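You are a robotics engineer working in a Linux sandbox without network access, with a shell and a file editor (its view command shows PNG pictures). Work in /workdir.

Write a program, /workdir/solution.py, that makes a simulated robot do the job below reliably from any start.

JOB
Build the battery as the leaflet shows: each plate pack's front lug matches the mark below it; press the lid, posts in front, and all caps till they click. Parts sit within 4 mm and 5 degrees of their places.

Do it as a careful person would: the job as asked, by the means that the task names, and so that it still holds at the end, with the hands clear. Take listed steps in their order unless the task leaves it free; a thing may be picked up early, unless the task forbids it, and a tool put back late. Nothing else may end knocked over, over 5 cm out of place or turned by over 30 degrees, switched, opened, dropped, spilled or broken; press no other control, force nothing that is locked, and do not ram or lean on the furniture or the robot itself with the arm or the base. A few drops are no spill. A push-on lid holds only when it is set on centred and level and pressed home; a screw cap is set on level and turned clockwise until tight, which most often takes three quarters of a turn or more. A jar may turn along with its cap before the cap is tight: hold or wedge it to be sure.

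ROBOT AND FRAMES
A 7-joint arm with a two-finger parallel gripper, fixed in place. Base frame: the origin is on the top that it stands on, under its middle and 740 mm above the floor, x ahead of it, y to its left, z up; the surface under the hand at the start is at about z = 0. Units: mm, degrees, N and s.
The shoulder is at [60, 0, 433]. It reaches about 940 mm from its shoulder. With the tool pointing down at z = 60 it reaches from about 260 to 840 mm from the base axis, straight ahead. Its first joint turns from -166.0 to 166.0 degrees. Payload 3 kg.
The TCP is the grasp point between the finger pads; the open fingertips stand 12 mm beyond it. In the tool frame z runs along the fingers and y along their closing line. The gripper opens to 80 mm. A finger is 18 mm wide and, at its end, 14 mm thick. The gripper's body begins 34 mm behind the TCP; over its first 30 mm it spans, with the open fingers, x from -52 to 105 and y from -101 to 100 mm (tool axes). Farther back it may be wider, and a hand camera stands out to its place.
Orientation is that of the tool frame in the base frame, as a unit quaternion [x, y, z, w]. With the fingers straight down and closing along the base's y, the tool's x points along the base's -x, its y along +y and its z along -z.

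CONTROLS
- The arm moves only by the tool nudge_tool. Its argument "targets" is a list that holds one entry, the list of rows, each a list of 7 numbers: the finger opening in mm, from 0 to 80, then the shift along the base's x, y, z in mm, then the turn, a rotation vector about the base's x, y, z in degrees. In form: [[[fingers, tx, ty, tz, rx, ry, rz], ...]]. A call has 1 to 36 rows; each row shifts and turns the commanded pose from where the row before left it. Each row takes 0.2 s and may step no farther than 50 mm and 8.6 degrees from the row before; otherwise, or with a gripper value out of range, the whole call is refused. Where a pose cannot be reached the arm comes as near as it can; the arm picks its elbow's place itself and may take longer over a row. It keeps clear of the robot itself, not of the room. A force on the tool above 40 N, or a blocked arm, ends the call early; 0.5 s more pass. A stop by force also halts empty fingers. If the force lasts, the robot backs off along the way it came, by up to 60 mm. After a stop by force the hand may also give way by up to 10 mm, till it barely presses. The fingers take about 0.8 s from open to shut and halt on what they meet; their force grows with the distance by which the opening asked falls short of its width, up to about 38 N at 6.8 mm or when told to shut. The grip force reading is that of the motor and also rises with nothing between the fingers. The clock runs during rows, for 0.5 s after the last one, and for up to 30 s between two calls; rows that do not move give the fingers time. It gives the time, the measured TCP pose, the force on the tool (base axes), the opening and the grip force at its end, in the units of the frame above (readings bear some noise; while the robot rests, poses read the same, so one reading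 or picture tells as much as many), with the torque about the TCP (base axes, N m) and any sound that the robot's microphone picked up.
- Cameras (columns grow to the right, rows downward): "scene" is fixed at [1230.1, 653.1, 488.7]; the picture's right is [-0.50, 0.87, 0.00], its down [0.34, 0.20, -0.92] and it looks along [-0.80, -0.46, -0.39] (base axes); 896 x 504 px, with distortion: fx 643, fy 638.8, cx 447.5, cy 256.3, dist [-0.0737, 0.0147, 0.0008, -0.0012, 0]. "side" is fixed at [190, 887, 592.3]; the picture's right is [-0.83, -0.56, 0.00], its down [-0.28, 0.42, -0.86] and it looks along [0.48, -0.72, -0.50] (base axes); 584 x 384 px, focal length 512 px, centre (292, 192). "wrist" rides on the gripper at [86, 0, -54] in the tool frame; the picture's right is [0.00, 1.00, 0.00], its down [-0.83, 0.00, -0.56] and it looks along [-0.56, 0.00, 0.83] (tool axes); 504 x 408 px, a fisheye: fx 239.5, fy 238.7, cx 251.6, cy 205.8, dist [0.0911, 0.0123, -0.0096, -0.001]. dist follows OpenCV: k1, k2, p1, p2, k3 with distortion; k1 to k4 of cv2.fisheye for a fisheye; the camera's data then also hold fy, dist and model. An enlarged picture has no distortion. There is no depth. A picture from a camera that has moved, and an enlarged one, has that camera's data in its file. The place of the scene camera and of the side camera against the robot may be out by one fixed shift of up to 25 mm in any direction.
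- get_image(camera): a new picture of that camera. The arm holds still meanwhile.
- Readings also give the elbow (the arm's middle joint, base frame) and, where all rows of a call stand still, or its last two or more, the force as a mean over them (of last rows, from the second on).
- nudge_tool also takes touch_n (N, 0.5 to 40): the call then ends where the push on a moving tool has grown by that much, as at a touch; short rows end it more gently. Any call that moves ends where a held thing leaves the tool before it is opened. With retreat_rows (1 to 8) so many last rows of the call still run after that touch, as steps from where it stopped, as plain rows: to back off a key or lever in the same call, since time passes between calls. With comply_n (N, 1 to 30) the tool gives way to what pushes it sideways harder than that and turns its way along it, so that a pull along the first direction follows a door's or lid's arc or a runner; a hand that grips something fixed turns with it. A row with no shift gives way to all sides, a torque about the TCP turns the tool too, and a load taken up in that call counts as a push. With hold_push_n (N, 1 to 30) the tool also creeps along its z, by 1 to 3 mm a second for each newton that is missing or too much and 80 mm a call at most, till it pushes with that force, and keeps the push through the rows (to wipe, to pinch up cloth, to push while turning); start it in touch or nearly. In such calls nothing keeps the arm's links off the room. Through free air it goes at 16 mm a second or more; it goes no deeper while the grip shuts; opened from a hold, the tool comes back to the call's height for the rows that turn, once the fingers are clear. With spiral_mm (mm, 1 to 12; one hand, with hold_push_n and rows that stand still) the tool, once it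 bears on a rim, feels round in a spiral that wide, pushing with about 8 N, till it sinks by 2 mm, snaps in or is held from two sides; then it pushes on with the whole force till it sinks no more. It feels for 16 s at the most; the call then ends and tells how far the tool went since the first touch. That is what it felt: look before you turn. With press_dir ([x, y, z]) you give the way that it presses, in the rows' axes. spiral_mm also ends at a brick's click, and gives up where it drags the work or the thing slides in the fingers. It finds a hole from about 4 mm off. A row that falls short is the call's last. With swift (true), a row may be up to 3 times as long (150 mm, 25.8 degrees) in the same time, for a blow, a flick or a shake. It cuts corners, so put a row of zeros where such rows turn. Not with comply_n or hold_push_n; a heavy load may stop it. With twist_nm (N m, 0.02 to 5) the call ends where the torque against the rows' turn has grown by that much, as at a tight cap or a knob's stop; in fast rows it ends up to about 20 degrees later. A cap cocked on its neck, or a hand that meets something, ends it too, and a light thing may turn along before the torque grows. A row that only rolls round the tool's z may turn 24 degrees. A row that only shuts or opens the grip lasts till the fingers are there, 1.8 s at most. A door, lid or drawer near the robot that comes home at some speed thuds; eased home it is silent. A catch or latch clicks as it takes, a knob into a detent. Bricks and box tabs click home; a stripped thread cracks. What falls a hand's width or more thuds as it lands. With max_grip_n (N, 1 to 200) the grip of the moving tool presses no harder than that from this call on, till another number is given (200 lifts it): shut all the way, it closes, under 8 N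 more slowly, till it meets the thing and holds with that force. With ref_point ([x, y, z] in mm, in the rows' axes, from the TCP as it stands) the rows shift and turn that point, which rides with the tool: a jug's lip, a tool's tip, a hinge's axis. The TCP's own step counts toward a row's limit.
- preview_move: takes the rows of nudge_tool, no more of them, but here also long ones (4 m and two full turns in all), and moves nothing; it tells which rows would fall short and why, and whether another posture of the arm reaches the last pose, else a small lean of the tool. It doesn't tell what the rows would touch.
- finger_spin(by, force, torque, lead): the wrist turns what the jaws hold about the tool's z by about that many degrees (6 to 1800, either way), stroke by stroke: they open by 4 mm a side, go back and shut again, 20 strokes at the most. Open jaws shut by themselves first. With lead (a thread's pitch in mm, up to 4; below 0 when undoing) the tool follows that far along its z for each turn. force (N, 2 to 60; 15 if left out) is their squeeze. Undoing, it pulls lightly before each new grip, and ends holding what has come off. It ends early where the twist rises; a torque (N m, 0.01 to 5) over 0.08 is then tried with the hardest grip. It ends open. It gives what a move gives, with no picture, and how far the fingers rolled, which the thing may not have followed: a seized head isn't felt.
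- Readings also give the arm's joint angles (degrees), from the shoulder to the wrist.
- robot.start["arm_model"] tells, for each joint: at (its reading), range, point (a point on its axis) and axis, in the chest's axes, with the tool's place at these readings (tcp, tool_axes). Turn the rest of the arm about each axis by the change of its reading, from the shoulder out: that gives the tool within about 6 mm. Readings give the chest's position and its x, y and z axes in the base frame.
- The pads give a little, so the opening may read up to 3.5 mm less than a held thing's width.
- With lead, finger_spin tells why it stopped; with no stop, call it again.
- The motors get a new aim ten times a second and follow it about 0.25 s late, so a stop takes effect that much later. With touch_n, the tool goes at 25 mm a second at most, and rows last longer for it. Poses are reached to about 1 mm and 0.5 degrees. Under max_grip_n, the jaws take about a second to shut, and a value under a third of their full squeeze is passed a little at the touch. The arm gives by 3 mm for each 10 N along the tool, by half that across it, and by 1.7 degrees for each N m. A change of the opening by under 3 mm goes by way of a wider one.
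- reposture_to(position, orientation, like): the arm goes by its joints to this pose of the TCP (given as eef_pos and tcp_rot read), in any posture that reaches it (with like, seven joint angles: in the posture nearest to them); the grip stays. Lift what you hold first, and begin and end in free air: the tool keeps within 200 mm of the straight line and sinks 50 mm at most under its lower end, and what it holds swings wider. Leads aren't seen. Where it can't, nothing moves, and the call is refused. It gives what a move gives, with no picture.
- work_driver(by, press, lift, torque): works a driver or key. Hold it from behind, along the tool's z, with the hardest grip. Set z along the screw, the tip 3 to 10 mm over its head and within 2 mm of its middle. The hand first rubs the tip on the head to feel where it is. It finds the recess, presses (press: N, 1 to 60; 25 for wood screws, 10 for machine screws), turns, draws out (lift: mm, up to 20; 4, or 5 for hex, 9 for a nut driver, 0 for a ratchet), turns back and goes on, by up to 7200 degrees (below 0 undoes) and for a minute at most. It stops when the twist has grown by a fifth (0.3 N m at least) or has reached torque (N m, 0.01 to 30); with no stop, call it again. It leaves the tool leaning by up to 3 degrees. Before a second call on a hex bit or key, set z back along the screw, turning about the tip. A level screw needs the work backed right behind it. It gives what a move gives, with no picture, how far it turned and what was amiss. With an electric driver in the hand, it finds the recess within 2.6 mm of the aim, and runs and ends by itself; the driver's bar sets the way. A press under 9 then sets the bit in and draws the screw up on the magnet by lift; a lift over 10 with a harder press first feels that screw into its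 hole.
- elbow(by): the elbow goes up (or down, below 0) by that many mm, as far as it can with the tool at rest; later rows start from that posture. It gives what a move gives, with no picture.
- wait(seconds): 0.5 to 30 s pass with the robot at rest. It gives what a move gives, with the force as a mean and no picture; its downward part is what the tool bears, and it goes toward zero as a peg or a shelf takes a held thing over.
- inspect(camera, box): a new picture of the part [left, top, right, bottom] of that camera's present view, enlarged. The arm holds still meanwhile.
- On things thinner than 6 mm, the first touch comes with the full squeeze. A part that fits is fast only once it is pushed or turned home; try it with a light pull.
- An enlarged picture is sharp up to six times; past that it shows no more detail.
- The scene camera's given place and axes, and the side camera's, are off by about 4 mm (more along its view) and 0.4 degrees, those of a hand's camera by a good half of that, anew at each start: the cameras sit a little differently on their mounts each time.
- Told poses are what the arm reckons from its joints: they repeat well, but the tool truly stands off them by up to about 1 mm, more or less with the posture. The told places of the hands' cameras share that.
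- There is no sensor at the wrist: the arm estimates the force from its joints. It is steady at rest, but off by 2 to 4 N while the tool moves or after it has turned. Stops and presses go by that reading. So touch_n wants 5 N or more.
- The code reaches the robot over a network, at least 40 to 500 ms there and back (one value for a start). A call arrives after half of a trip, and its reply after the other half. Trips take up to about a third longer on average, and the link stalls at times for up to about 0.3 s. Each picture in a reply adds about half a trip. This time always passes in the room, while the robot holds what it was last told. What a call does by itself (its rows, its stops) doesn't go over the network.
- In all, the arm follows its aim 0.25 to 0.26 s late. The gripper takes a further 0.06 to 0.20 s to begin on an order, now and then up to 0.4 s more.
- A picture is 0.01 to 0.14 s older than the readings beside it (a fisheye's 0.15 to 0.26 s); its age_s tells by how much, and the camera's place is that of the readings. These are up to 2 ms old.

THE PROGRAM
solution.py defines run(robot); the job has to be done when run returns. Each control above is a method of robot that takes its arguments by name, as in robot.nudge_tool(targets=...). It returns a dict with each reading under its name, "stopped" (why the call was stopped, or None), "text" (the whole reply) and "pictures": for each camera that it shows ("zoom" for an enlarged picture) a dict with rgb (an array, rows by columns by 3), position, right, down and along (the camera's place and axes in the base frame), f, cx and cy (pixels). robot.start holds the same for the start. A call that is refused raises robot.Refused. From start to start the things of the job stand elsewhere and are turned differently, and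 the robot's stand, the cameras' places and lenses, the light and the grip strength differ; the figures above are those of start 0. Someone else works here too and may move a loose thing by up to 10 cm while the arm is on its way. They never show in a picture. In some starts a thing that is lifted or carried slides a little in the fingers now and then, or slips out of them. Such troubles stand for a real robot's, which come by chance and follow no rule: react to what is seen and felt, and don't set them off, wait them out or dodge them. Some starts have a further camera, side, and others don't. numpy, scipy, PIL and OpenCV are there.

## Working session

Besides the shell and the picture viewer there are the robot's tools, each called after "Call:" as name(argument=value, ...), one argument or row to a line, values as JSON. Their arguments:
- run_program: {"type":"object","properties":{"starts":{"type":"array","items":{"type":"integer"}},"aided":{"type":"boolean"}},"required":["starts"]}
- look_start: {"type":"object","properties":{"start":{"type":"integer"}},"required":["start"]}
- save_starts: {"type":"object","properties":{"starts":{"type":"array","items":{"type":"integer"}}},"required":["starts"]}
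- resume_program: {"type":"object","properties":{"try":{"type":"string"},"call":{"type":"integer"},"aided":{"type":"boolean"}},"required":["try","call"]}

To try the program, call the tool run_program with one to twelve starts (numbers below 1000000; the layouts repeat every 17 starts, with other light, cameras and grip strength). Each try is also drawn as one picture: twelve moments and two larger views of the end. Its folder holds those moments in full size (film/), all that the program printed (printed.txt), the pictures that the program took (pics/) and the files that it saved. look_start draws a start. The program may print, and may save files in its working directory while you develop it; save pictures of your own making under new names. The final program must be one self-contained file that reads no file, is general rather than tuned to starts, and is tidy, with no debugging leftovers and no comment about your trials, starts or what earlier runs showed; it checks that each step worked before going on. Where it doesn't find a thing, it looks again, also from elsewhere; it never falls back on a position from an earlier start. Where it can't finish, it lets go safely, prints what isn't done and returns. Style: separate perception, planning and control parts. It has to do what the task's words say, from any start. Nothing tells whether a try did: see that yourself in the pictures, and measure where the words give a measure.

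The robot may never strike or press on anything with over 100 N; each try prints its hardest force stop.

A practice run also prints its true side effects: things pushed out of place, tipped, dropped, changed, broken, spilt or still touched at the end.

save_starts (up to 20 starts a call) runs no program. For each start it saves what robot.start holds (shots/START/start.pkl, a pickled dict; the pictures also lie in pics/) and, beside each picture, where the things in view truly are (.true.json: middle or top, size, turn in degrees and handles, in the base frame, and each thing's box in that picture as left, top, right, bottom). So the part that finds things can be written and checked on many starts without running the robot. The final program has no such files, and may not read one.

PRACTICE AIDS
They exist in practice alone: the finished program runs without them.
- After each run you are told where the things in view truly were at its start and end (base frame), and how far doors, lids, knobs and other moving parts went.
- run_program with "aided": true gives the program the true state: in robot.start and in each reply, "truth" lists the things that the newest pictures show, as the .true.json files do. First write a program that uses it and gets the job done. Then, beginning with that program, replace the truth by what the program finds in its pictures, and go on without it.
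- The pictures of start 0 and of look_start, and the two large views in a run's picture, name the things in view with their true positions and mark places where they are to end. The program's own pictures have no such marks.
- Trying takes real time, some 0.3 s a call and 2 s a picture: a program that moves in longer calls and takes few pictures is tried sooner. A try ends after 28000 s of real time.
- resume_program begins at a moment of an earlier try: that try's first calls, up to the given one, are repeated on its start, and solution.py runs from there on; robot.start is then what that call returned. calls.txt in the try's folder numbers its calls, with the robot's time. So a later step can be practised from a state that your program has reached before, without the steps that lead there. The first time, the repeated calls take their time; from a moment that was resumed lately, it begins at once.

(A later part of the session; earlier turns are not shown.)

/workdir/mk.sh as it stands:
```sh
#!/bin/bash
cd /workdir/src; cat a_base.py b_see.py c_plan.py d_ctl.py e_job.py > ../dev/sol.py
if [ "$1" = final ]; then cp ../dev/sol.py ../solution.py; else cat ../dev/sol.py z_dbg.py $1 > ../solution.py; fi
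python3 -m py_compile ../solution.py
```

```bash
cd /workdir && cat src/c_plan.py
```

```text
# =============================================================================================
# Planning
# =============================================================================================

SURVEY_HEIGHT = 300.0
STROKE = 10.0           # the fingers come and go this much wider than the part
HOVER = 32.0            # the lift that frees a part from its holder, or the fingers from a part
EASY_SPAN = 245.0       # with the wrist nearer to the shoulder, the elbow folds toward its stop
FRONT_LINE = -175       # in the case's frame; no part is put nearer to the bench's edge
REGRASP_COST = 80.0
PAD_SPOTS = ((0, 6, 0), (0, 8, 4), (-4, 8, 9), (4, 8, 9))     # x and z in the tool frame, cost


class Scene:
    """What stands where."""

    def __init__(self, case):
        self.case = case
        self.leaflet = leaflet_pose(case)
        self.fixtures = [box.at(case) for box in CASE_JIG]
        self.supplied = []    # the parts as they stood in the rack and the tray
        self.loose = []
        self.built = []

    @property
    def lid(self):
        """The pose of the lid on the case."""
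        return next((part.pose for part in self.built if part.kind is LID), self.case @ shift(z=-LID_DEPTH))

    def note_supply(self):
        """Takes the parts that stand as they are supplied for known, and adds their holders."""
        for part in self.loose:
            yaw = bearing(self.case[:, 0])
            turned = 0 if part.kind.is_round else bearing(part.pose[:, 0]) - yaw
            upright = part.turned(turn(z=yaw + (90 * round(turned / 90) if part.kind.holder else turned)))
            upright[2, 3] = part.kind.supply_height
            if part.is_at(upright, 6, 12) and not self.is_in_holder(part):
                part.pose, part.known = upright, True
                self.fixtures += [box.at(upright) for box in part.kind.holder]
                self.supplied.append(Part(part.kind, upright))

    def note_seated(self, kind, seats):
        """Counts parts that lie fully home in a seat as built."""
        for part in [part for part in self.loose if part.kind is kind]:
            for seat in self.empty(seats):
                if part.is_at(seat, 1.2 if kind.clicks else 4, 5):
                    self.loose.remove(part)
                    self.built.append(Part(kind, seat))

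    def things(self, but=None):
        parts = [part for part in self.loose + self.built if part is not but]
        return [CASE_BODY.at(self.case)] + self.fixtures + [box for part in parts for box in part.boxes]

    def obstacles(self, but=None):
        return [BENCH, LEAFLET_ROOM.at(self.leaflet)] + STAND + self.things(but)

    def solids(self, but=None, case_boxes=CASE_WALLS):
        """The boxes that are sure to be where they are thought to be."""
        parts = [part for part in self.loose + self.built if part.known and part is not but]
        return [box.at(self.case) for box in case_boxes] + self.fixtures + [box for part in parts for box in part.boxes]

    def screens(self, but=None):
        """The boxes that are sure to hide what is behind them."""
        return [box.grown(-0.8) for box in self.solids(but, [CASE_BODY])]

    def is_covered(self, part, pose):
        """Tells whether another loose part lies in the way of a part that comes down to a pose."""
        others = [box for other in self.loose if other is not part for box in other.boxes]
        poses = np.array([shift(z=height) @ pose for height in range(10, 100, 10)])
        return bool(others) and clearances(poses, [box.grown(-1.5) for box in part.kind.solids], others).min() < 0

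    def skyline(self):
        """The height above which nothing stands in the work area."""
        return corners_of(self.things())[:, 2].max()

    def has_all(self, kind):
        return sum(part.kind is kind and part.known for part in self.loose + self.built) >= PARTS_LIST[kind]

    def is_double(self, part):
        """Tells whether a doubtful part is where a known one is."""
        return any(other.known and length(other.landmark - part.landmark) < 12 for other in self.loose + self.built)

    def empty(self, seats):
        return [seat for seat in seats if not any(part.is_at(seat, 5, 10) for part in self.built)]

    def is_in_holder(self, part):
        return bool(part.kind.holder) and any(part.is_at(home.pose, 6, 12) for home in self.supplied)

    def choices(self, kind, seat):
        """The loose parts for a seat: strays first, then those that face the right way, the nearest first."""
        def rank(part):
            is_tidy = self.is_in_holder(part)
            is_reversed = not kind.is_round and part.pose[:, 1] @ seat[:, 1] < 0
            return part.failures // 2, is_tidy, is_tidy and is_reversed, length(part.middle - self.case[:3, 3])

        return sorted((part for part in self.loose if part.kind is kind
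                       and not (self.is_in_holder(part) and self.is_covered(part, part.pose))), key=rank)


@dataclass(eq=False)
class Grasp:
    take: np.ndarray      # the tool in the part's frame before the fingers close
    hold: np.ndarray      # the same once they have squared the part
    point: np.ndarray     # the middle between the pads, in the part's frame
    width: float
    cost: float
    is_rough: bool = False    # the pads meet edges, so the part may turn between them

    def fits(self, gap):
        return (6 if self.is_rough else self.width - 3.5) < gap < self.width + 2.5


@dataclass(eq=False)
class Transfer:
    """One move of a part: to its seat, or to a place on the bench where it can be grasped anew."""
    grasp: Grasp
    source: np.ndarray
    target: np.ndarray
    rest: np.ndarray = None     # how the part settles, if the target is on the bench


@dataclass(eq=False)
class Shove:
    """A move of a part over the bench with shut fingers, which push its side or press on its top."""
    tool: np.ndarray
    shifts: np.ndarray
    presses: bool
    outcome: np.ndarray   # the pose in which the part should end


@lru_cache(maxsize=None)
def grasps_of(kind):
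    """All grasps in which the hand keeps off the part itself."""
    grasps = []
    for pinch, side, lean in product(kind.pinches, (0,) if kind.is_round else (0, 180), np.arange(-180, 180, 7.5)):
        for (x, z, cost), skew in product(PAD_SPOTS, pinch.skews):
            tool = tool_turn(side, lean) @ shift(-x, 0, -z)
            grasps.append(Grasp(pinch.frame @ shift(z=abs(skew) / 3) @ turn(x=skew) @ tool, pinch.frame @ tool,
                                pinch.frame[:3, 3], pinch.width, pinch.cost + cost + abs(lean) * 0.6 + abs(skew) * 2))
    takes = np.array([grasp.take for grasp in grasps])
    free = {width: clearances(takes, finger_boxes(width + STROKE) + HAND_BOXES, kind.solids) > 1
            for width in {pinch.width for pinch in kind.pinches}}
    return [grasp for index, grasp in enumerate(grasps) if free[grasp.width][index]]


def rough_grasps(part, yaw):
    """Grasps from above across the whole of a small part, closing along a yaw or at some angle to it."""
    corners, grasps = transform(part.pose, part.kind.shape.corners), []
    for angle, lean, (x, z, cost) in product(range(0, 360, 15), range(-48, 25, 8), PAD_SPOTS):
        rotation = tool_turn(yaw + angle, lean)
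        spans = corners @ rotation[:3, 1]
        point = np.r_[(corners[spans.argmin()] + corners[spans.argmax()])[:2] / 2, part.middle[2]]
        tool = inverse(part.pose) @ shift(*point) @ rotation @ shift(-x, 0, -z)
        askew = abs(np.sin(2 * np.arccos(0.999 * rotation[:, 1] @ part.pose[:, 2])))
        grasps.append(Grasp(tool, tool, transform(inverse(part.pose), point), round(np.ptp(spans)),
                            cost + 40 * askew, is_rough=True))
    return grasps


def pushed_motions(body, ahead, lever):
    """How a box that rests on its corners slides and turns, in 10 mm steps of a push that passes left of its middle."""
    middle = shift(*body.centred[:3, 3])
    base = length(transform(inverse(middle), body.points())[:, :2]).max()
    rate = 10 / (base ** 2 + lever ** 2)
    step = displaced(np.eye(4), middle, (*rate * base ** 2 * ahead, 0, 0, -np.degrees(rate * lever)))
    return np.array([np.linalg.matrix_power(step, count) for count in range(14)])


def way_out(tool):
    """The most nearly upward direction in which open fingers slide off a part."""
    return unit(UP - tool[:3, 1] * tool[2, 1])


def excess(values, easy, limit):
    """Zero up to the easy value, growing to one at the limit, and infinite past it."""
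    share = np.maximum((values - easy) / (limit - easy), 0)
    return np.where(share <= 1, share, np.inf)


def cheapest_transfers(grasps, sources, taking, targets, leaving, most):
    """Transfers from costs by source and grasp and by target and grasp; each differs from those before it."""
    while True:
        totals = taking.min(0) + leaving.min(0)
        best = totals.argmin()
        if not totals[best] < most:
            return
        source, target = taking[:, best].argmin(), leaving[:, best].argmin()
        yield Transfer(grasps[best], sources[source], *targets[target])
        taking[source] += 3
        taking[:, best] += 5
        leaving[target] += 5


class Reach:
    """What the arm can do with its elbow up, and the routes that suit it."""

    def __init__(self, start):
        model = start["arm_model"]
        chest = make_pose(np.transpose(start["chest axes"]), start["chest position"])
        points, axes = transform(chest, model["point"]), np.array(model["axis"]) @ chest[:3, :3].T
        self.shoulder, elbow, wrist = points[1], points[3], points[5]
        self.upper_arm, self.forearm = length(elbow - self.shoulder), length(wrist - elbow)
        self.crook = np.arccos(unit(wrist - elbow) @ axes[4])
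        hand = transform(chest, model["tcp"]) - wrist
        self.hand_length, self.hand_offset = hand @ axes[6], length(np.cross(hand, axes[6]))

    def outward(self, points):
        return (points[..., :3] - self.shoulder) * (1, 1, 0)

    def postures(self, tools):
        """For each tool pose, the strain (zero well within the joint ranges) and the forearm's pose."""
        axis, facing, radial = tools[:, None, :3, 2], -tools[:, None, :3, 0], unit(self.outward(tools[:, None, :, 3]))
        ahead = radial - (dot(radial, axis) / (1.001 - axis[..., 2]))[..., None] * (axis - UP)
        aside = np.cross(ahead, axis)
        swings = np.radians(np.arange(-100, 101, 4))
        offset = ahead * np.cos(swings)[:, None] + aside * np.sin(swings)[:, None]
        wrist = tools[:, None, :3, 3] - self.hand_length * axis - self.hand_offset * offset
        span, arm, full = length(wrist - self.shoulder), unit(wrist - self.shoulder), self.upper_arm + self.forearm
        with np.errstate(invalid="ignore"):
            fold = self.crook + np.arccos((span ** 2 + self.forearm ** 2 - self.upper_arm ** 2) / (2 * span * self.forearm))
            across, along = dot(offset, arm), dot(axis, arm)
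            bend = np.arctan2(across, along) - np.arccos(np.cos(fold) / np.hypot(across, along))
            forearm = axis * np.cos(bend)[..., None] + offset * np.sin(bend)[..., None]
            elbow_hinge, hinge = unit(np.cross(arm, forearm)), np.cross(offset, axis)
            swivel, twist = np.degrees(np.arccos(0.9999 * dot(elbow_hinge, np.array([unit(np.cross(UP, arm)), unit(hinge)]))))
            roll = (np.degrees(np.arctan2(dot(facing, aside), dot(facing, ahead))) + 135) % 360 - 135
            strain = (14 * excess(span, full - 20, full - 6) + 30 * excess(span.min(1, keepdims=True), 240, 212)
                      + 12 * excess(np.degrees(bend), -18, -30) + 20 * excess(swivel, 6, 30) + 20 * excess(twist, 60, 125)
                      + 12 * excess(abs(roll - np.degrees(swings) - 45), 138, 158) + abs(roll) / 40)
        best = np.arange(len(tools)), strain.argmin(1)
        forearms = tools.copy()
        forearms[:, :3] = np.stack([np.cross(hinge[best], forearm[best]), hinge[best], forearm[best], wrist[best]], -1)
        return strain[best], np.nan_to_num(forearms)

    def easy_joints(self, tool, joints):
        """Rough joint angles for a pose with the elbow over the arm, from those of another posture."""
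        forearm = self.postures(tool[None])[1][0]
        last = 135 - (bearing(tool[:, 1::-1].T @ forearm[:, 1] * (1, -1)) + 135) % 360
        return [bearing(self.outward(forearm[:, 3])), joints[1], 0, joints[3], -last - self.polar(tool)[3], joints[5], last]

    def polar(self, tool):
        """Bearing, radius and height of a pose, and its roll and two leans against the outward direction."""
        radial = self.outward(tool[:, 3])
        local = turn(z=-bearing(radial)) @ tool
        lean = (180 - tilt(local)) * unit(np.cross(local[:3, 2], UP))
        roll = (bearing((turn(*-lean) @ local)[:, 1]) - 90 + 135) % 360 - 135
        return np.r_[bearing(radial), length(radial), tool[2, 3], roll, lean[:2]]

    def from_polar(self, polar):
        heading, radius, height, roll, *lean = polar
        return shift(*self.shoulder[:2]) @ turn(z=heading) @ shift(radius, 0, height) @ turn(*lean) @ tool_turn(roll)

    def ring(self, point, height, outer):
        """The nearest point at that height in the ring where the hand moves freely."""
        radial = self.outward(point)
        radius = np.clip(length(radial), EASY_SPAN + self.hand_offset, outer)
        return self.shoulder * (1, 1, 0) + radius * unit(radial) + height * UP

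    def _wrist(self, tool):
        """Roughly how far the wrist is out from the shoulder and above it."""
        axis, radial = tool[:3, 2], unit(self.outward(tool[:, 3]))
        wrist = tool[:3, 3] - self.hand_length * axis - self.hand_offset * unit(radial - axis * (radial @ axis))
        return np.array([radial, UP]) @ (wrist - self.shoulder)

    def route(self, start, goal, floor, boxes):
        """Waypoints up until the boxes on the tool are above a floor, across, and down: (over, down)."""
        corners = corners_of(boxes)

        def raised(polar):
            sag = floor - transform(self.from_polar(polar), corners)[:, 2].min()
            return polar + max(sag, 0) * np.eye(6)[2]

        def line(first, last):
            step = last - first
            distance = length([np.radians(step[0]) * max(first[1], last[1]), *step[1:3]])
            return np.linspace(first, last, 2 + int(max(distance / 32, length([step[0] + step[3], *step[4:]]) / 7)))[1:]

        def eased(polar):
            tool = self.from_polar(polar)
            span = min(EASY_SPAN, *(length(self._wrist(end)) + 0.3 * length(end[:, 3] - tool[:, 3]) for end in (start, goal)))
            out, above = self._wrist(tool)
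            lack = np.sqrt(max(span ** 2 - above ** 2, 0)) - out
            return self.from_polar(polar + max(lack, 0) * np.eye(6)[1])

        first, last = self.polar(start), self.polar(goal)
        over = [*line(first, raised(first)), *map(raised, line(raised(first), raised(last)))]
        return [*map(eased, over)], [*map(eased, line(raised(last), last)[:-1]), goal]


class Planner:
    """Chooses viewpoints, grasps and routes that suit the arm and keep it off everything else."""

    def __init__(self, reach, scene, camera_in_tool):
        self.reach, self.scene, self.camera_in_tool = reach, scene, camera_in_tool
        self.tried = []      # tool poses of earlier grasps: a second try is made another way
        self.nooks = []      # points at which a part lay that could not be grasped

    # ---- Routes and viewpoints ----

    def route(self, start, goal, gap, load=(), but=None):
        """A route on which the hand and the boxes of its load touch nothing, or None."""
        boxes = HAND_BOXES + finger_boxes(gap) + list(load)
        floor = self.scene.skyline() + (18 if load else 50)
        for extra in (0, 70, 150):
            over, down = self.reach.route(start, goal, floor + extra, boxes)
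            clear = clearances(np.array([start] + over + down), boxes, self.scene.obstacles(but)) > 0.4
            if clear[-1] and clear[clear.argmax():].all():
                return over, down
        return None

    def search_rounds(self, last_seen):
        """Rounds of poses for wide pictures: over the bench, round a point, then in between and farther out."""
        def stations(places, lean):
            points = [self.reach.ring(transform(self.scene.case, (x, y, 0)), SURVEY_HEIGHT, 690) for x, y in places]
            return [shift(*point) @ tool_turn(bearing(self.reach.outward(point)), lean) for point in points]

        yield stations(((-230, 70), (-230, -110), (0, -130), (230, -110), (230, 70), (0, 60)), -15)
        patch = slab(50, 50, 30, 30).at(shift(*last_seen[:2])).points(40)
        yield self.viewpoints(patch, patch, 5)
        yield stations(((-120, 130), (-340, 0), (-120, -230), (120, -230), (340, -20), (300, 140), (120, 130)), -10)

    def viewpoints(self, targets, region, count, but=None):
        """Poses for pictures of a region in which some targets show from directions as different as may be."""
        heading, radius = self.reach.polar(shift(*targets.mean(0)))[:2]
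        distance = 2.6 * length(region - region.mean(0)).max()
        heights = {self.scene.skyline() + 80, max(self.scene.skyline() + 80, targets[:, 2].mean() + 0.65 * distance)}
        tools = np.array([self.reach.from_polar((heading + np.degrees(aside / out), out, height, roll, 0, 0)) @ turn(y=lean)
                          for out, height in product({*np.clip(radius + np.arange(-160, 161, 80), 340, 760)}, heights)
                          for aside, roll, lean in product(range(-160, 161, 80), (-70, 0, 70, 140), (0, 15))])
        tools = tools[(self.reach.postures(tools)[0] < 8) & (clearances(tools, HAND_BOXES, self.scene.obstacles()) > 14)]
        screens = [box.grown(-1) for box in self.scene.obstacles(but)]

        def drawback(tool):
            camera = tool @ self.camera_in_tool
            hand = [box.grown(4).at(tool) for box in finger_boxes(80) + HAND_BOXES[:1]]

            def unseen(points, boxes):
                hidden = np.any([box.hides(camera[:3, 3], points) for box in boxes], axis=0)
                return np.mean(hidden | (unit(points - camera[:3, 3]) @ camera[:3, 2] < 0.8))

            return (150 * unseen(targets, screens + hand) + 60 * unseen(region, hand)
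                    + abs(length(targets.mean(0) - camera[:3, 3]) - distance) / 6 + abs(self.reach.polar(tool)[3]) / 14)

        drawbacks = np.array([drawback(tool) for tool in tools])
        directions = unit((tools @ self.camera_in_tool)[:, :3, 3] - targets.mean(0))
        chosen, novelty = [], np.full(len(tools), 50.0)
        for _ in range(count):
            chosen.append((novelty - drawbacks).argmax())
            novelty = np.minimum(novelty, np.degrees(length(directions - directions[chosen[-1]])))
        return sorted(tools[chosen], key=lambda tool: self.reach.polar(tool)[3])

    # ---- Grasps ----

    def costs(self, poses, tools, widths, obstacles, stroke=STROKE):
        """How poor each tool pose, given in a part's frame, is at each pose of the part: poses x tools."""
        placed = (np.array(poses)[:, None] @ np.array(tools)).reshape(-1, 4, 4)
        widths = np.tile(widths, len(poses))
        cost = 50 * excess(placed[:, 2, 2], -1, -0.35) ** 2
        for width in set(widths):
            live = np.isfinite(cost) & (widths == width)
            cost[live] += 8 * excess(clearances(placed[live], finger_boxes(width, stroke), obstacles, 3.0), 2.5, 0.4)
        live = np.isfinite(cost)
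        cost[live] += 18 * excess(clearances(placed[live], HAND_BOXES, obstacles), 12, 2.5)
        live = np.isfinite(cost)
        strain, forearms = self.reach.postures(placed[live])
        cost[live] += (np.maximum(strain, self.reach.postures(shift(z=HOVER) @ placed[live])[0])
                       + 10 * excess(clearances(forearms, [FOREARM], [box for box in obstacles if box not in STAND]), 14, 2))
        for tool in self.tried:
            cost += 25 * ((length(placed[:, :, 3] - tool[:, 3]) < 12) & (abs(placed - tool)[:, :3, :3].max((1, 2)) < 0.2))
        return cost.reshape(len(poses), -1)

    def roominess(self, points, obstacles):
        """How well the hand can get at a part at each of these points of the bench."""
        points = points * (1, 1, 0) + 10 * UP
        room = np.min([box.distance(points) for box in obstacles if box is not BENCH], axis=0)
        past_front = FRONT_LINE - transform(inverse(self.scene.case), points)[:, 1]
        return (np.minimum(room, 125) - 3 * np.maximum(past_front, 0)
                - np.maximum(abs(length(self.reach.outward(points)) - 520) - 40, 0) / 4)

    def free_spots(self, obstacles):
        """The two roomiest places on the bench in front of the case and beside it."""
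        spots = transform(self.scene.case, [(x, y, -RIM_HEIGHT) for x in range(-300, 301, 25) for y in range(FRONT_LINE, 1, 25)])
        merit = self.roominess(spots, obstacles)
        best = spots[merit.argmax()]
        return best, spots[(merit - 1000 * (length(spots - best) < 120)).argmax()]

    def rests(self, kind, turns, obstacles):
        """Pairs of a pose in which a part can be let go on the bench and the pose into which it settles."""
        corners = corners_of(kind.solids)

        def on_bench(way):
            turned = transform(way, corners)
            return shift(*-(turned.min(0) + turned.max(0))[:2] / 2, -turned[:, 2].min()) @ way

        return np.array([[shift(*spot) @ turn(z=bearing(self.reach.outward(spot)) + yaw) @ on_bench(way) for way in ways]
                         for spot, yaw, ways in product(self.free_spots(obstacles), range(0, 360, 30), turns)])

    def transfers(self, part, seats):
        """The first moves that lead a part to one of the seats, best first; plain ones come before all others."""
        grasps, seats = grasps_of(part.kind), [seat for seat in seats if not self.scene.is_covered(part, seat)]
        if seats:
            yield from islice(self._transfers(part, seats[:1], [grasp for grasp in grasps if grasp.cost < 20], 45), 4)
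            yield from islice(self._transfers(part, seats, grasps, np.inf), 30)

    def _transfers(self, part, seats, grasps, most):
        kind, obstacles = part.kind, self.scene.obstacles(part)
        takes, holds, widths, own = zip(*[(grasp.take, grasp.hold, grasp.width, grasp.cost) for grasp in grasps])
        sources = part.pose @ kind.spins
        taking = self.costs(sources, takes, widths, obstacles) + own
        targets = [(seat @ spin, None) for seat in seats for spin in kind.spins[::2]]
        leaving = self.costs([target for target, _ in targets], holds, widths, obstacles)
        leaving += 6 * np.repeat(np.arange(len(seats)), len(kind.spins[::2]))[:, None]
        if taking.min() + REGRASP_COST < most:
            rests = self.rests(kind, kind.rests, obstacles)
            putting = self.costs(rests[:, 0], holds, widths, obstacles) + REGRASP_COST
            retaking = self.costs(rests[:, 1], takes, widths, obstacles) + own
            via_rest = np.full(putting.shape, np.inf)
            for _ in range(3):
                via_rest = putting + (retaking + np.minimum(leaving.min(0), via_rest.min(0))).min(1, keepdims=True)
            targets, leaving = targets + [*rests], np.vstack([leaving, via_rest])
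        return cheapest_transfers(grasps, sources, taking, targets, leaving, most)

    def rescues(self, part):
        """Moves that take a small part out of a tight corner to the open bench just as it lies, best first."""
        obstacles, way = self.scene.obstacles(part), make_pose(part.pose[:3, :3], 0)
        grasps, rests = rough_grasps(part, bearing(self.scene.case[:, 0])), self.rests(part.kind, [(way, way)], obstacles)
        tools, widths, own = zip(*[(grasp.take, grasp.width, grasp.cost) for grasp in grasps])
        return islice(cheapest_transfers(grasps, [part.pose], self.costs([part.pose], tools, widths, obstacles) + own,
                                         rests, self.costs(rests[:, 0], tools, widths, obstacles), np.inf), 12)

    def set_downs(self, kind, held, width):
        """Poses on the bench for a part that is held already, best first."""
        obstacles = self.scene.obstacles()
        slacks = np.array([turn(y=slack) for slack in (0, -8, 8)])
        poses = (self.rests(kind, kind.rests, obstacles)[:, :1] @ slacks).reshape(-1, 4, 4)
        costs = self.costs(poses, [inverse(held)], [width], obstacles)[:, 0] + np.tile((0, 30, 30), len(poses) // 3)
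        return [poses[index] for index in costs.argsort()[:8] if np.isfinite(costs[index])]

    # ---- Work with shut fingers ----

    def pressing_pose(self, part):
        """The tool pose in which shut fingers stand on the middle of a part's top, or None."""
        tips = shift(z=part.kind.bounds.high[2] + FINGERTIP)
        tools = [tips @ tool_turn(yaw, lean) for yaw, lean in product(range(0, 360, 45), (0, -15, 15))]
        costs = self.costs([part.pose], tools, np.zeros(len(tools)), self.scene.obstacles(part), stroke=0)
        return part.pose @ tools[costs.argmin()] if costs.min() < np.inf else None

    def free_steps(self, part, poses):
        """How many of these poses a part can slide through before it runs into something."""
        near = [box for box in self.scene.obstacles(part) if box.distance(poses[:, :3, 3]).min() < 120]
        gaps = np.array([clearances(poses, [solid], [box]) for solid, box in product(part.kind.solids, near)])
        return np.append((gaps > np.minimum(gaps[:, :1] - 1, -3)).all(0), False).argmin()

    def crampedness(self, part, motions):
        """How far the hand would reach into things in grasping a part from above, after each of its motions."""
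        pinch = part.pose @ part.kind.pinches[0].frame
        hand = np.vstack([box.points(34) for box in HAND_BOXES if box.high[2] > -100])
        points = np.array([[transform(motion @ shift(*pinch[:3, 3]) @ tool_turn(bearing(pinch[:, 1]) + side, lean), hand)
                            for side, lean in product((-90, 90), (-30, 0, 25))] for motion in motions])
        near = [box for box in self.scene.obstacles(part) if box.distance(points[:, :, ::15]).min() < 50]
        return np.sqrt(sum(np.maximum(14 - box.distance(points), 0) ** 2 for box in near + [BENCH]).sum(2)).min(1)

    def shoves(self, part):
        """Ways to move a part to where the hand has room for it, best first."""
        obstacles, body = self.scene.obstacles(part), part.boxes[0]
        centre, corners = body.centred[:3, 3], corners_of(part.boxes)
        self.nooks.append(centre)
        yaws = bearing(self.scene.case[:, 0]) + np.arange(0, 360, 15)
        inside = np.array([tool_turn(yaw, lean) for yaw, lean in product(yaws, (0, 15, -15, -35))])
        tips = corners_of(finger_boxes(0)) @ inside[:, 2, :3].T
        inside[:, :3, 3] = centre - 8 * inside[:, :3, 2]
        inside[:, 2, 3] = min(corners[:, 2].min() + 8, centre[2] - 2) - tips.min(0)
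        face_yaw = bearing(min(part.pose[:3, :3].T, key=lambda axis: abs(axis[2])))
        strokes = [*product(face_yaw + np.arange(0, 360, 90), (0, -0.45, 0.45, -0.85, 0.85), [False])]
        if np.ptp(corners[:, 2]) < 50 and not part.kind.is_round:
            strokes += product(yaws, [0], [True])
        options = []
        for yaw, share, presses in strokes:
            ahead, aside = turn(z=yaw)[:3, :2].T
            lever = share * ((corners - centre) @ aside * np.sign(share)).max()
            tools = shift(*lever * aside) @ inside
            while (touches := clearances(tools, finger_boxes(0), part.boxes) < 3).any():
                tools[touches, :3, 3] += 2 * (UP if presses else -ahead)
            motions = pushed_motions(body, ahead, lever)
            motions = motions[:self.free_steps(part, motions @ part.pose)]
            finger = tools[:, :, 3].mean(0)
            shifts = (motions @ finger - finger)[:, :3]
            costs = self.costs([shift(*way) for way in shifts], tools, np.zeros(len(tools)), obstacles, stroke=0)
            costs = np.maximum.accumulate(costs)
            ends = (motions @ np.append(centre, 1))[:, :3]
            totals = (costs.min(1) / 2 + self.crampedness(part, motions) - self.roominess(ends, obstacles) / 8
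                      + sum(np.maximum(40 - length(ends - nook), 0) for nook in self.nooks))
            options += [(totals[end], Shove(tools[costs[end].argmin()], shifts[1:end + 1] + 4 * ahead * (not presses), presses,
                                            motions[end] @ part.pose)) for end in range(2, len(totals)) if totals[end] < np.inf]
        return [shove for _, shove in sorted(options, key=lambda option: option[0])[:20]]
```

```bash
cd /workdir && cat src/d_ctl.py src/z_dbg.py src/x2.py sum.sh
```

```text
# =============================================================================================
# Control
# =============================================================================================

class Arm:
    """Moves the tool and keeps the newest readings."""

    def __init__(self, robot):
        self.robot = robot
        self.clicks = self.pops = 0   # how many catches were heard to take, and to come loose
        self._read(robot.start)
        self.aim = self.pose          # the commanded pose
        self.opening = 80             # the commanded opening

    def _read(self, reply):
        self.pose = make_pose(Rotation.from_quat(reply["tcp_rot"]).as_matrix(), reply["eef_pos"])
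        self.force = np.array(reply.get("mean force", reply["ft_force"]), float)
        self.gap = reply["finger_gap"]
        self.joints = reply["joint angles"]
        sounds = str(reply.get("heard", ""))
        self.clicks += sounds.count("snap") + sounds.count("click")
        self.pops += sounds.count("pop")

    def _call(self, control, **arguments):
        try:
            return control(**arguments)
        except self.robot.Refused as refusal:
            raise Setback(f"the robot refused a move ({refusal})") from refusal

    def _rows(self, waypoints, stride, twist=8.0):
        """Rows through the waypoints, in whole tenths as the robot takes them."""
        rows, last = [], self.aim
        for waypoint in waypoints:
            step = difference(last, waypoint)
            for left in range(int(np.ceil(max(length(step[:3]) / stride, length(step[3:]) / twist))), 0, -1):
                rows.append((difference(last, waypoint) / left).round(1))
                last = advanced(last, rows[-1])
        return rows

    def _targets(self, rows):
        return [[[float(self.opening), *map(float, row)] for row in rows]]

    def _send(self, rows, **guards):
        """Runs rows; tells whether they ran to their end."""
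        for first in range(0, len(rows), 36):
            batch = rows[first:first + 36]
            reply = self._call(self.robot.nudge_tool, targets=self._targets(batch), **guards)
            self._read(reply)
            if reply["stopped"]:
                if "row's line" in reply["stopped"]:
                    way = unit(batch[-1][:3])
                    self.aim = shift(*way * (way @ difference(self.aim, self.pose)[:3])) @ self.aim
                if "row's line" not in reply["stopped"] or length(difference(self.aim, self.pose)) > 5:
                    self.aim = self.pose
                return False
            for row in batch:
                self.aim = advanced(self.aim, row)
        return True

    def can_follow(self, legs):
        """Asks the robot whether it can go along some lists of waypoints."""
        skip = sum(map(len, legs)) // 22 + 1
        rows = self._rows([waypoint for leg in legs for waypoint in leg[::-skip][::-1]], 400, 90)
        with suppress(Setback):
            return "short" not in self._call(self.robot.preview_move, targets=self._targets(rows))["text"]
        return False

    def follow(self, waypoints, stride=42):
        """Goes through free air."""
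        if not self._send(self._rows(waypoints, stride) + [np.zeros(6)]):
            raise Setback("the arm was stopped on its way")
        if length(difference(self.pose, self.aim)) > 6:
            self.aim = self.pose
            raise Setback("the arm fell short")

    def reposture(self, joints):
        """Takes the posture nearest to some joint angles, if it can, with the tool where it is."""
        with suppress(Setback):
            reply = self._call(self.robot.reposture_to, position=self.aim[:3, 3].tolist(), like=[*map(float, joints)],
                               orientation=Rotation.from_matrix(self.aim[:3, :3]).as_quat().tolist())
            self._read(reply)
            if reply["stopped"]:
                self.aim = self.pose

    def approach(self, goal, way=UP, point=(0, 0, 0), tolerance=0.6):
        """Comes in to a pose from a direction, trimming the aim until a point of the tool is in line."""
        trim = np.zeros(3)
        for attempt in range(4):
            self.follow([shift(*trim + back * way) @ goal for back in (8, 3, 0)], stride=15)
            miss = transform(goal, point) - transform(self.pose, point)
            miss -= way * (miss @ way)
            if length(miss) < tolerance + 0.1 * attempt:
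                break
            trim += 0.7 * miss

    def feel(self, way, force=8.0, stride=3.0):
        """Moves slowly by a vector, or through several; tells whether it touched something before the end."""
        return not self._send(self._rows([shift(*vector) @ self.aim for vector in np.atleast_2d(way)], stride), touch_n=force)

    def search(self, width=4, force=10):
        """Feels round in a spiral until what it holds sinks into a hole."""
        self._send([np.zeros(6)] * 3, hold_push_n=force, spiral_mm=width, press_dir=[0, 0, -1])
        self.aim = make_pose(self.aim[:3, :3], self.pose[:3, 3])

    def push(self, depth):
        """Lowers the aim, whatever is in the way, and waits for a steady force."""
        self._send([np.r_[-depth * UP, 0, 0, 0].round(1)] + [np.zeros(6)] * 2)

    def wiggle(self, radius=1.6):
        """Goes round a small level circle with a light push, so that an edge that has caught drops in."""
        circle = rings((radius, -2))[::4]
        self._send(self._rows([shift(*point) @ self.aim for point in (*circle, circle[0], circle.mean(0))], 3))

    def press_home(self, force=30):
        """Pushes down until there is a click or the force is reached."""
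        clicks = self.clicks
        for _ in range(12):
            if self.clicks > clicks or self.force[2] > force:
                break
            self.push(2)

    def open(self, opening):
        self.opening = opening
        self._send([np.zeros(6)])

    def shut(self, force):
        self.opening = 0
        self._send([np.zeros(6)], max_grip_n=force)




# ---- practice wrapper (not part of the final program) ----
import pickle as _pk, time as _tm, traceback as _tb
np.set_printoptions(precision=2, suppress=True, linewidth=200)
_S = {"truth": [], "n": 0, "log": [], "tcp": None}
_NAMES = {"plate pack": "plate pack", "lid": "battery lid", "vent cap": "vent cap", "plus post cap": "plus post cap"}
def _near(name, p):
    L = [t for t in _S["truth"] if t["name"] == _NAMES.get(name, name)]
    return min(L, key=lambda t: length(np.array(t["centre"]) - p)) if L else None
def _cmp(kind, pose):
    m = Part(kind, pose).middle; t = _near(kind.name, m)
    s = f"{kind.name} mid {m.round(1)} yaw {bearing(pose[:, 0]):.1f} tilt {tilt(pose):.1f}"
    return s + (f" | ERR {(m - t['centre']).round(1)} true yaw {t['yaw']} tilt {t['tilt']}" if t else "")
class _Robot:
    def __init__(s, r): s.r = r; s.start = r.start; s.Refused = r.Refused; _S["truth"] = r.start.get("truth", [])
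    def __getattr__(s, name):
        def f(**k):
            _S["n"] += 1
            r = getattr(s.r, name)(**k)
            if r.get("truth"): _S["truth"] = r["truth"]
            if "eef_pos" in r:
                ex = {a: b for a, b in r.items() if a not in ("stopped", "text", "time", "eef_pos", "tcp_rot", "ft_force", "moment", "finger_gap", "grasp_force", "joint angles", "elbow", "chest position", "chest axes", "pictures", "truth", "mean force", "stops so far") and not a.startswith(("joints allow", "stopped in"))}
                st = (r["stopped"] or "").replace("the force on the tool changed by as much as was asked; the commanded pose now lies on the row's line, as far along as the tool got", "TOUCH")
                h = ""
                if r["grasp_force"] > 3 and r["finger_gap"] > 3 and _S["truth"]:
                    T = make_pose(Rotation.from_quat(r["tcp_rot"]).as_matrix(), r["eef_pos"])
                    L = _S.get("job") and _S["job"].load
                    t = L and _near(L.kind.name, transform(T, L.middle))
                    if t: h = f"held {transform(inverse(T), t['centre']).round(1)} tilt {t['tilt']}"
                print(f"  #{_S['n']} t{r['time']} {name[:5]} n{len(k.get('targets', [[]])[0])} {r['eef_pos']} F{r['ft_force']} g{r['finger_gap']}/{r['grasp_force']} q{[int(j) for j in r['joint angles']]} e{[int(j) for j in r['elbow']]} {h} {st} {ex or ''}")
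            elif name == "preview_move" and "short" in r["text"]: print(f"  #{_S['n']} preview", r["text"][:150])
            return r
        return f
def _wrap(name, show):
    g = globals()[name]
    def f(*a, **k):
        t0 = _tm.time(); keep = _pk.dumps(_flat(a)); r = g(*a, **k)
        print(f"{name}[{len(_S['log'])}] @{_S['n']} ({_tm.time() - t0:.1f}s)", show(a, r)); _S["log"].append((name, keep, _S["truth"], _S["n"]))
        return r
    globals()[name] = f
def _flat(a):
    if isinstance(a, (list, tuple)): return [_flat(b) for b in a]
    if isinstance(a, View):
        d = dict(a.__dict__); d["image"] = None; d["screens"] = _flat(a.screens); return {"View": d}
    if isinstance(a, Box): return {"Box": (a.low, a.high, a.pose)}
    if isinstance(a, Shape): return {"Shape": "case" if a is CASE_SHAPE else "lid"}
    if isinstance(a, Kind): return {"Kind": a.name}
    if isinstance(a, Part): return {"Part": (a.kind.name, a.pose)}
    return a
_vi = View.__init__
def _vinit(s, picture, mount=np.eye(4), gains=None):
    _vi(s, picture, mount, gains); s.n = _S["n"]; s.gains = neutral_gains(picture["rgb"]) if gains is None else gains
View.__init__ = _vinit
_wrap("spot_case", lambda a, r: [(round(l, 2), p[:2, 3].round(), round(bearing(p[:, 0]))) for l, p in r])
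_wrap("calibrate", lambda a, r: f"case {r[0][:3, 3]} yaw {bearing(r[0][:, 0]):.2f} mount {difference(np.eye(4), r[1])} support {r[2]:.2f}")
_wrap("locate_leaflet", lambda a, r: difference(a[1] @ turn(x=-35), r).round())
_wrap("read_marks", lambda a, r: r)
_wrap("spot_parts", lambda a, r: f"{len(a[0])} views, {len(r[0])} of {len(a[3])} in place, {len(r[1])} others" + "".join("\n      " + _cmp(p.kind, p.pose) for p in r[1]))
_wrap("fit_fallen", lambda a, r: f"support {r[1]:.2f} " + _cmp(a[1].kind, r[0]))
_wrap("fit_resting", lambda a, r: f"views {len(a[0])} support {r[1]:.2f} " + _cmp(a[1].kind, r[0]))
_wrap("fit_held", lambda a, r: f"support {r[1]:.2f} slide {difference(np.eye(4), r[0] @ inverse(a[2].pose))} " + _cmp(a[2].kind, a[1] @ r[0]))
_wrap("fit_fixture", lambda a, r: f"support {r[1]:.2f} moved {difference(a[2], r[0] @ a[2])[[0, 1, 5]]}")
_ji, _jc, _jn = Job.__init__, Job.choose, Job.insert
def _jinit(s, r): _ji(s, r); _S["job"] = s
def _jchoose(s, p, transfers):
    seats = _S["seats"]
    t0 = _tm.process_time(); sc = s.scene; kind = p.kind
    _S["log"].append(("choose", _pk.dumps(_flat([sc.loose.index(p), list(seats), sc.case, sc.fixtures, sc.supplied, sc.loose, sc.built, s.arm.aim, s.planner.tried, sc.leaflet])), _S["truth"], _S["n"]))
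    i = len(_S['log']) - 1; t = _jc(s, p, transfers)
    h = f"[{i}] ({_tm.process_time() - t0:.0f}s) {kind.name} at {(transform(inverse(sc.case), p.middle) + 96 * UP).round()} tilt {tilt(p.pose):.0f} to {bearing((inverse(sc.case) @ p.pose)[:, 2]):.0f}"
    if t:
        g = t.grasp; print(f"CHOSE{h} {'ROUGH ' * g.is_rough}w{g.width} p{g.point} cost {g.cost:.0f} take {s.reach.polar(t.source @ g.take).round()[1:]} {'seat' if t.rest is None else 'REST %.0f' % tilt(t.rest)} {s.reach.polar(t.target @ g.hold).round()[1:]}")
    else: print(f"NOPLAN{h}")
    return t
_jm = Job.move_one
def _jmove(s, k, seats): _S["seats"] = seats; return _jm(s, k, seats)
Job.move_one = _jmove
def _sbinit(s, m): Exception.__init__(s, m); print("setback:", m)
Setback.__init__ = _sbinit
_js = Job.shove
def _jshove(s, p):
    t0 = _tm.process_time(); p0 = Part(p.kind, p.pose); r = _js(s, p); print(f"SHOVE {r} by {((p.middle - p0.middle) @ s.scene.case[:3, :3]).round()} turn {difference(p0.pose, p.pose)[5]:.0f} ({_tm.process_time() - t0:.0f}s)"); return r
Job.shove = _jshove
def _jinsert(s, t):
    k = s.load.kind; _jn(s, t); print("DONE", k.name)
Job.__init__, Job.choose, Job.insert = _jinit, _jchoose, _jinsert
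_sd = Arm._send
def _send(s, rows, **k):
    r = _sd(s, rows, **k); e = difference(s.aim, s.pose)
    if length(e[:2]) > 1.5 or length(e[3:]) > 0.8: print("   aimerr", e.round(1))
    return r
Arm._send = _send
for _n, _f in globals().get("_EXTRA", {}).items(): _wrap(_n, _f)
_run = run
def run(robot):
    t0 = _tm.time()
    try: _run(_Robot(robot))
    except Exception: print("CRASH", _tb.format_exc())
    _pk.dump(_S["log"], open("log.pkl", "wb")); print("real", round(_tm.time() - t0), "cpu", round(_tm.process_time())); print(" " * 3000)

# fault injection for practice: let go at a random row of a carry
import random as _rd
_P = {"plate pack": 0.3, "lid": 0.5, "vent cap": 0.5, "plus post cap": 0.7}
_ji2 = Job.insert
def _jins2(s, target):
    k = s.load.kind; arm = s.arm
    if "rng" not in _S: _S["rng"] = _rd.Random(int(abs(s.scene.case[:3, 3]).sum() * 1000)); _S["drops"] = 0
    if _S["rng"].random() < _P[k.name] and _S.get("last") != len(s.scene.built):
        _S["last"] = len(s.scene.built)
        rows = arm._rows(sum(s.route(s.peek_pose(k, s.load.pose, target, True), arm.gap), []), 42) + [np.zeros(6)]
        n = min(_S["rng"].randrange(len(rows)), 33); T = arm._targets(rows[:n + 2])
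        for r in T[0][n:]: r[0] = min(80, s.grasp.width + 14)
        arm._read(arm.robot.nudge_tool(targets=T)); arm.aim = arm.pose; arm.opening = arm.gap
        print("DROP", k.name, "at", (transform(inverse(s.scene.case), transform(arm.pose, s.load.middle)) + 96 * UP).round())
        raise Setback("dropped")
    _ji2(s, target)
Job.insert = _jins2
#!/bin/bash
for d in $(ls -dv /workdir/runs/$1_start${2:-*}); do f=$d/printed.txt; echo "== $(basename $d) $(grep -c '^DONE' $f) done; $(grep -c aimerr $f) aimerr; $(grep -c ' repos ' $f) repos; $(grep ^real $f)"; grep -E "setback|Not done|CRASH|Error|limit|blocked|fit_fallen|REST|DROP|NOPLAN|SHOVE|left the|preview|CHOSE.*tilt [1-9]${X:+|$X}" $f | sed -E 's/ q\[[^]]*\] e\[[^]]*\]//; s/ nudge//; s/  +/ /g; s/the commanded pose.*//' | uniq | cut -c1-${W:-190} | head -${H:-30}; done
```

```bash
cd /workdir && cp -r src src_v4 && ./mk.sh && echo ok
```

```text
ok
```

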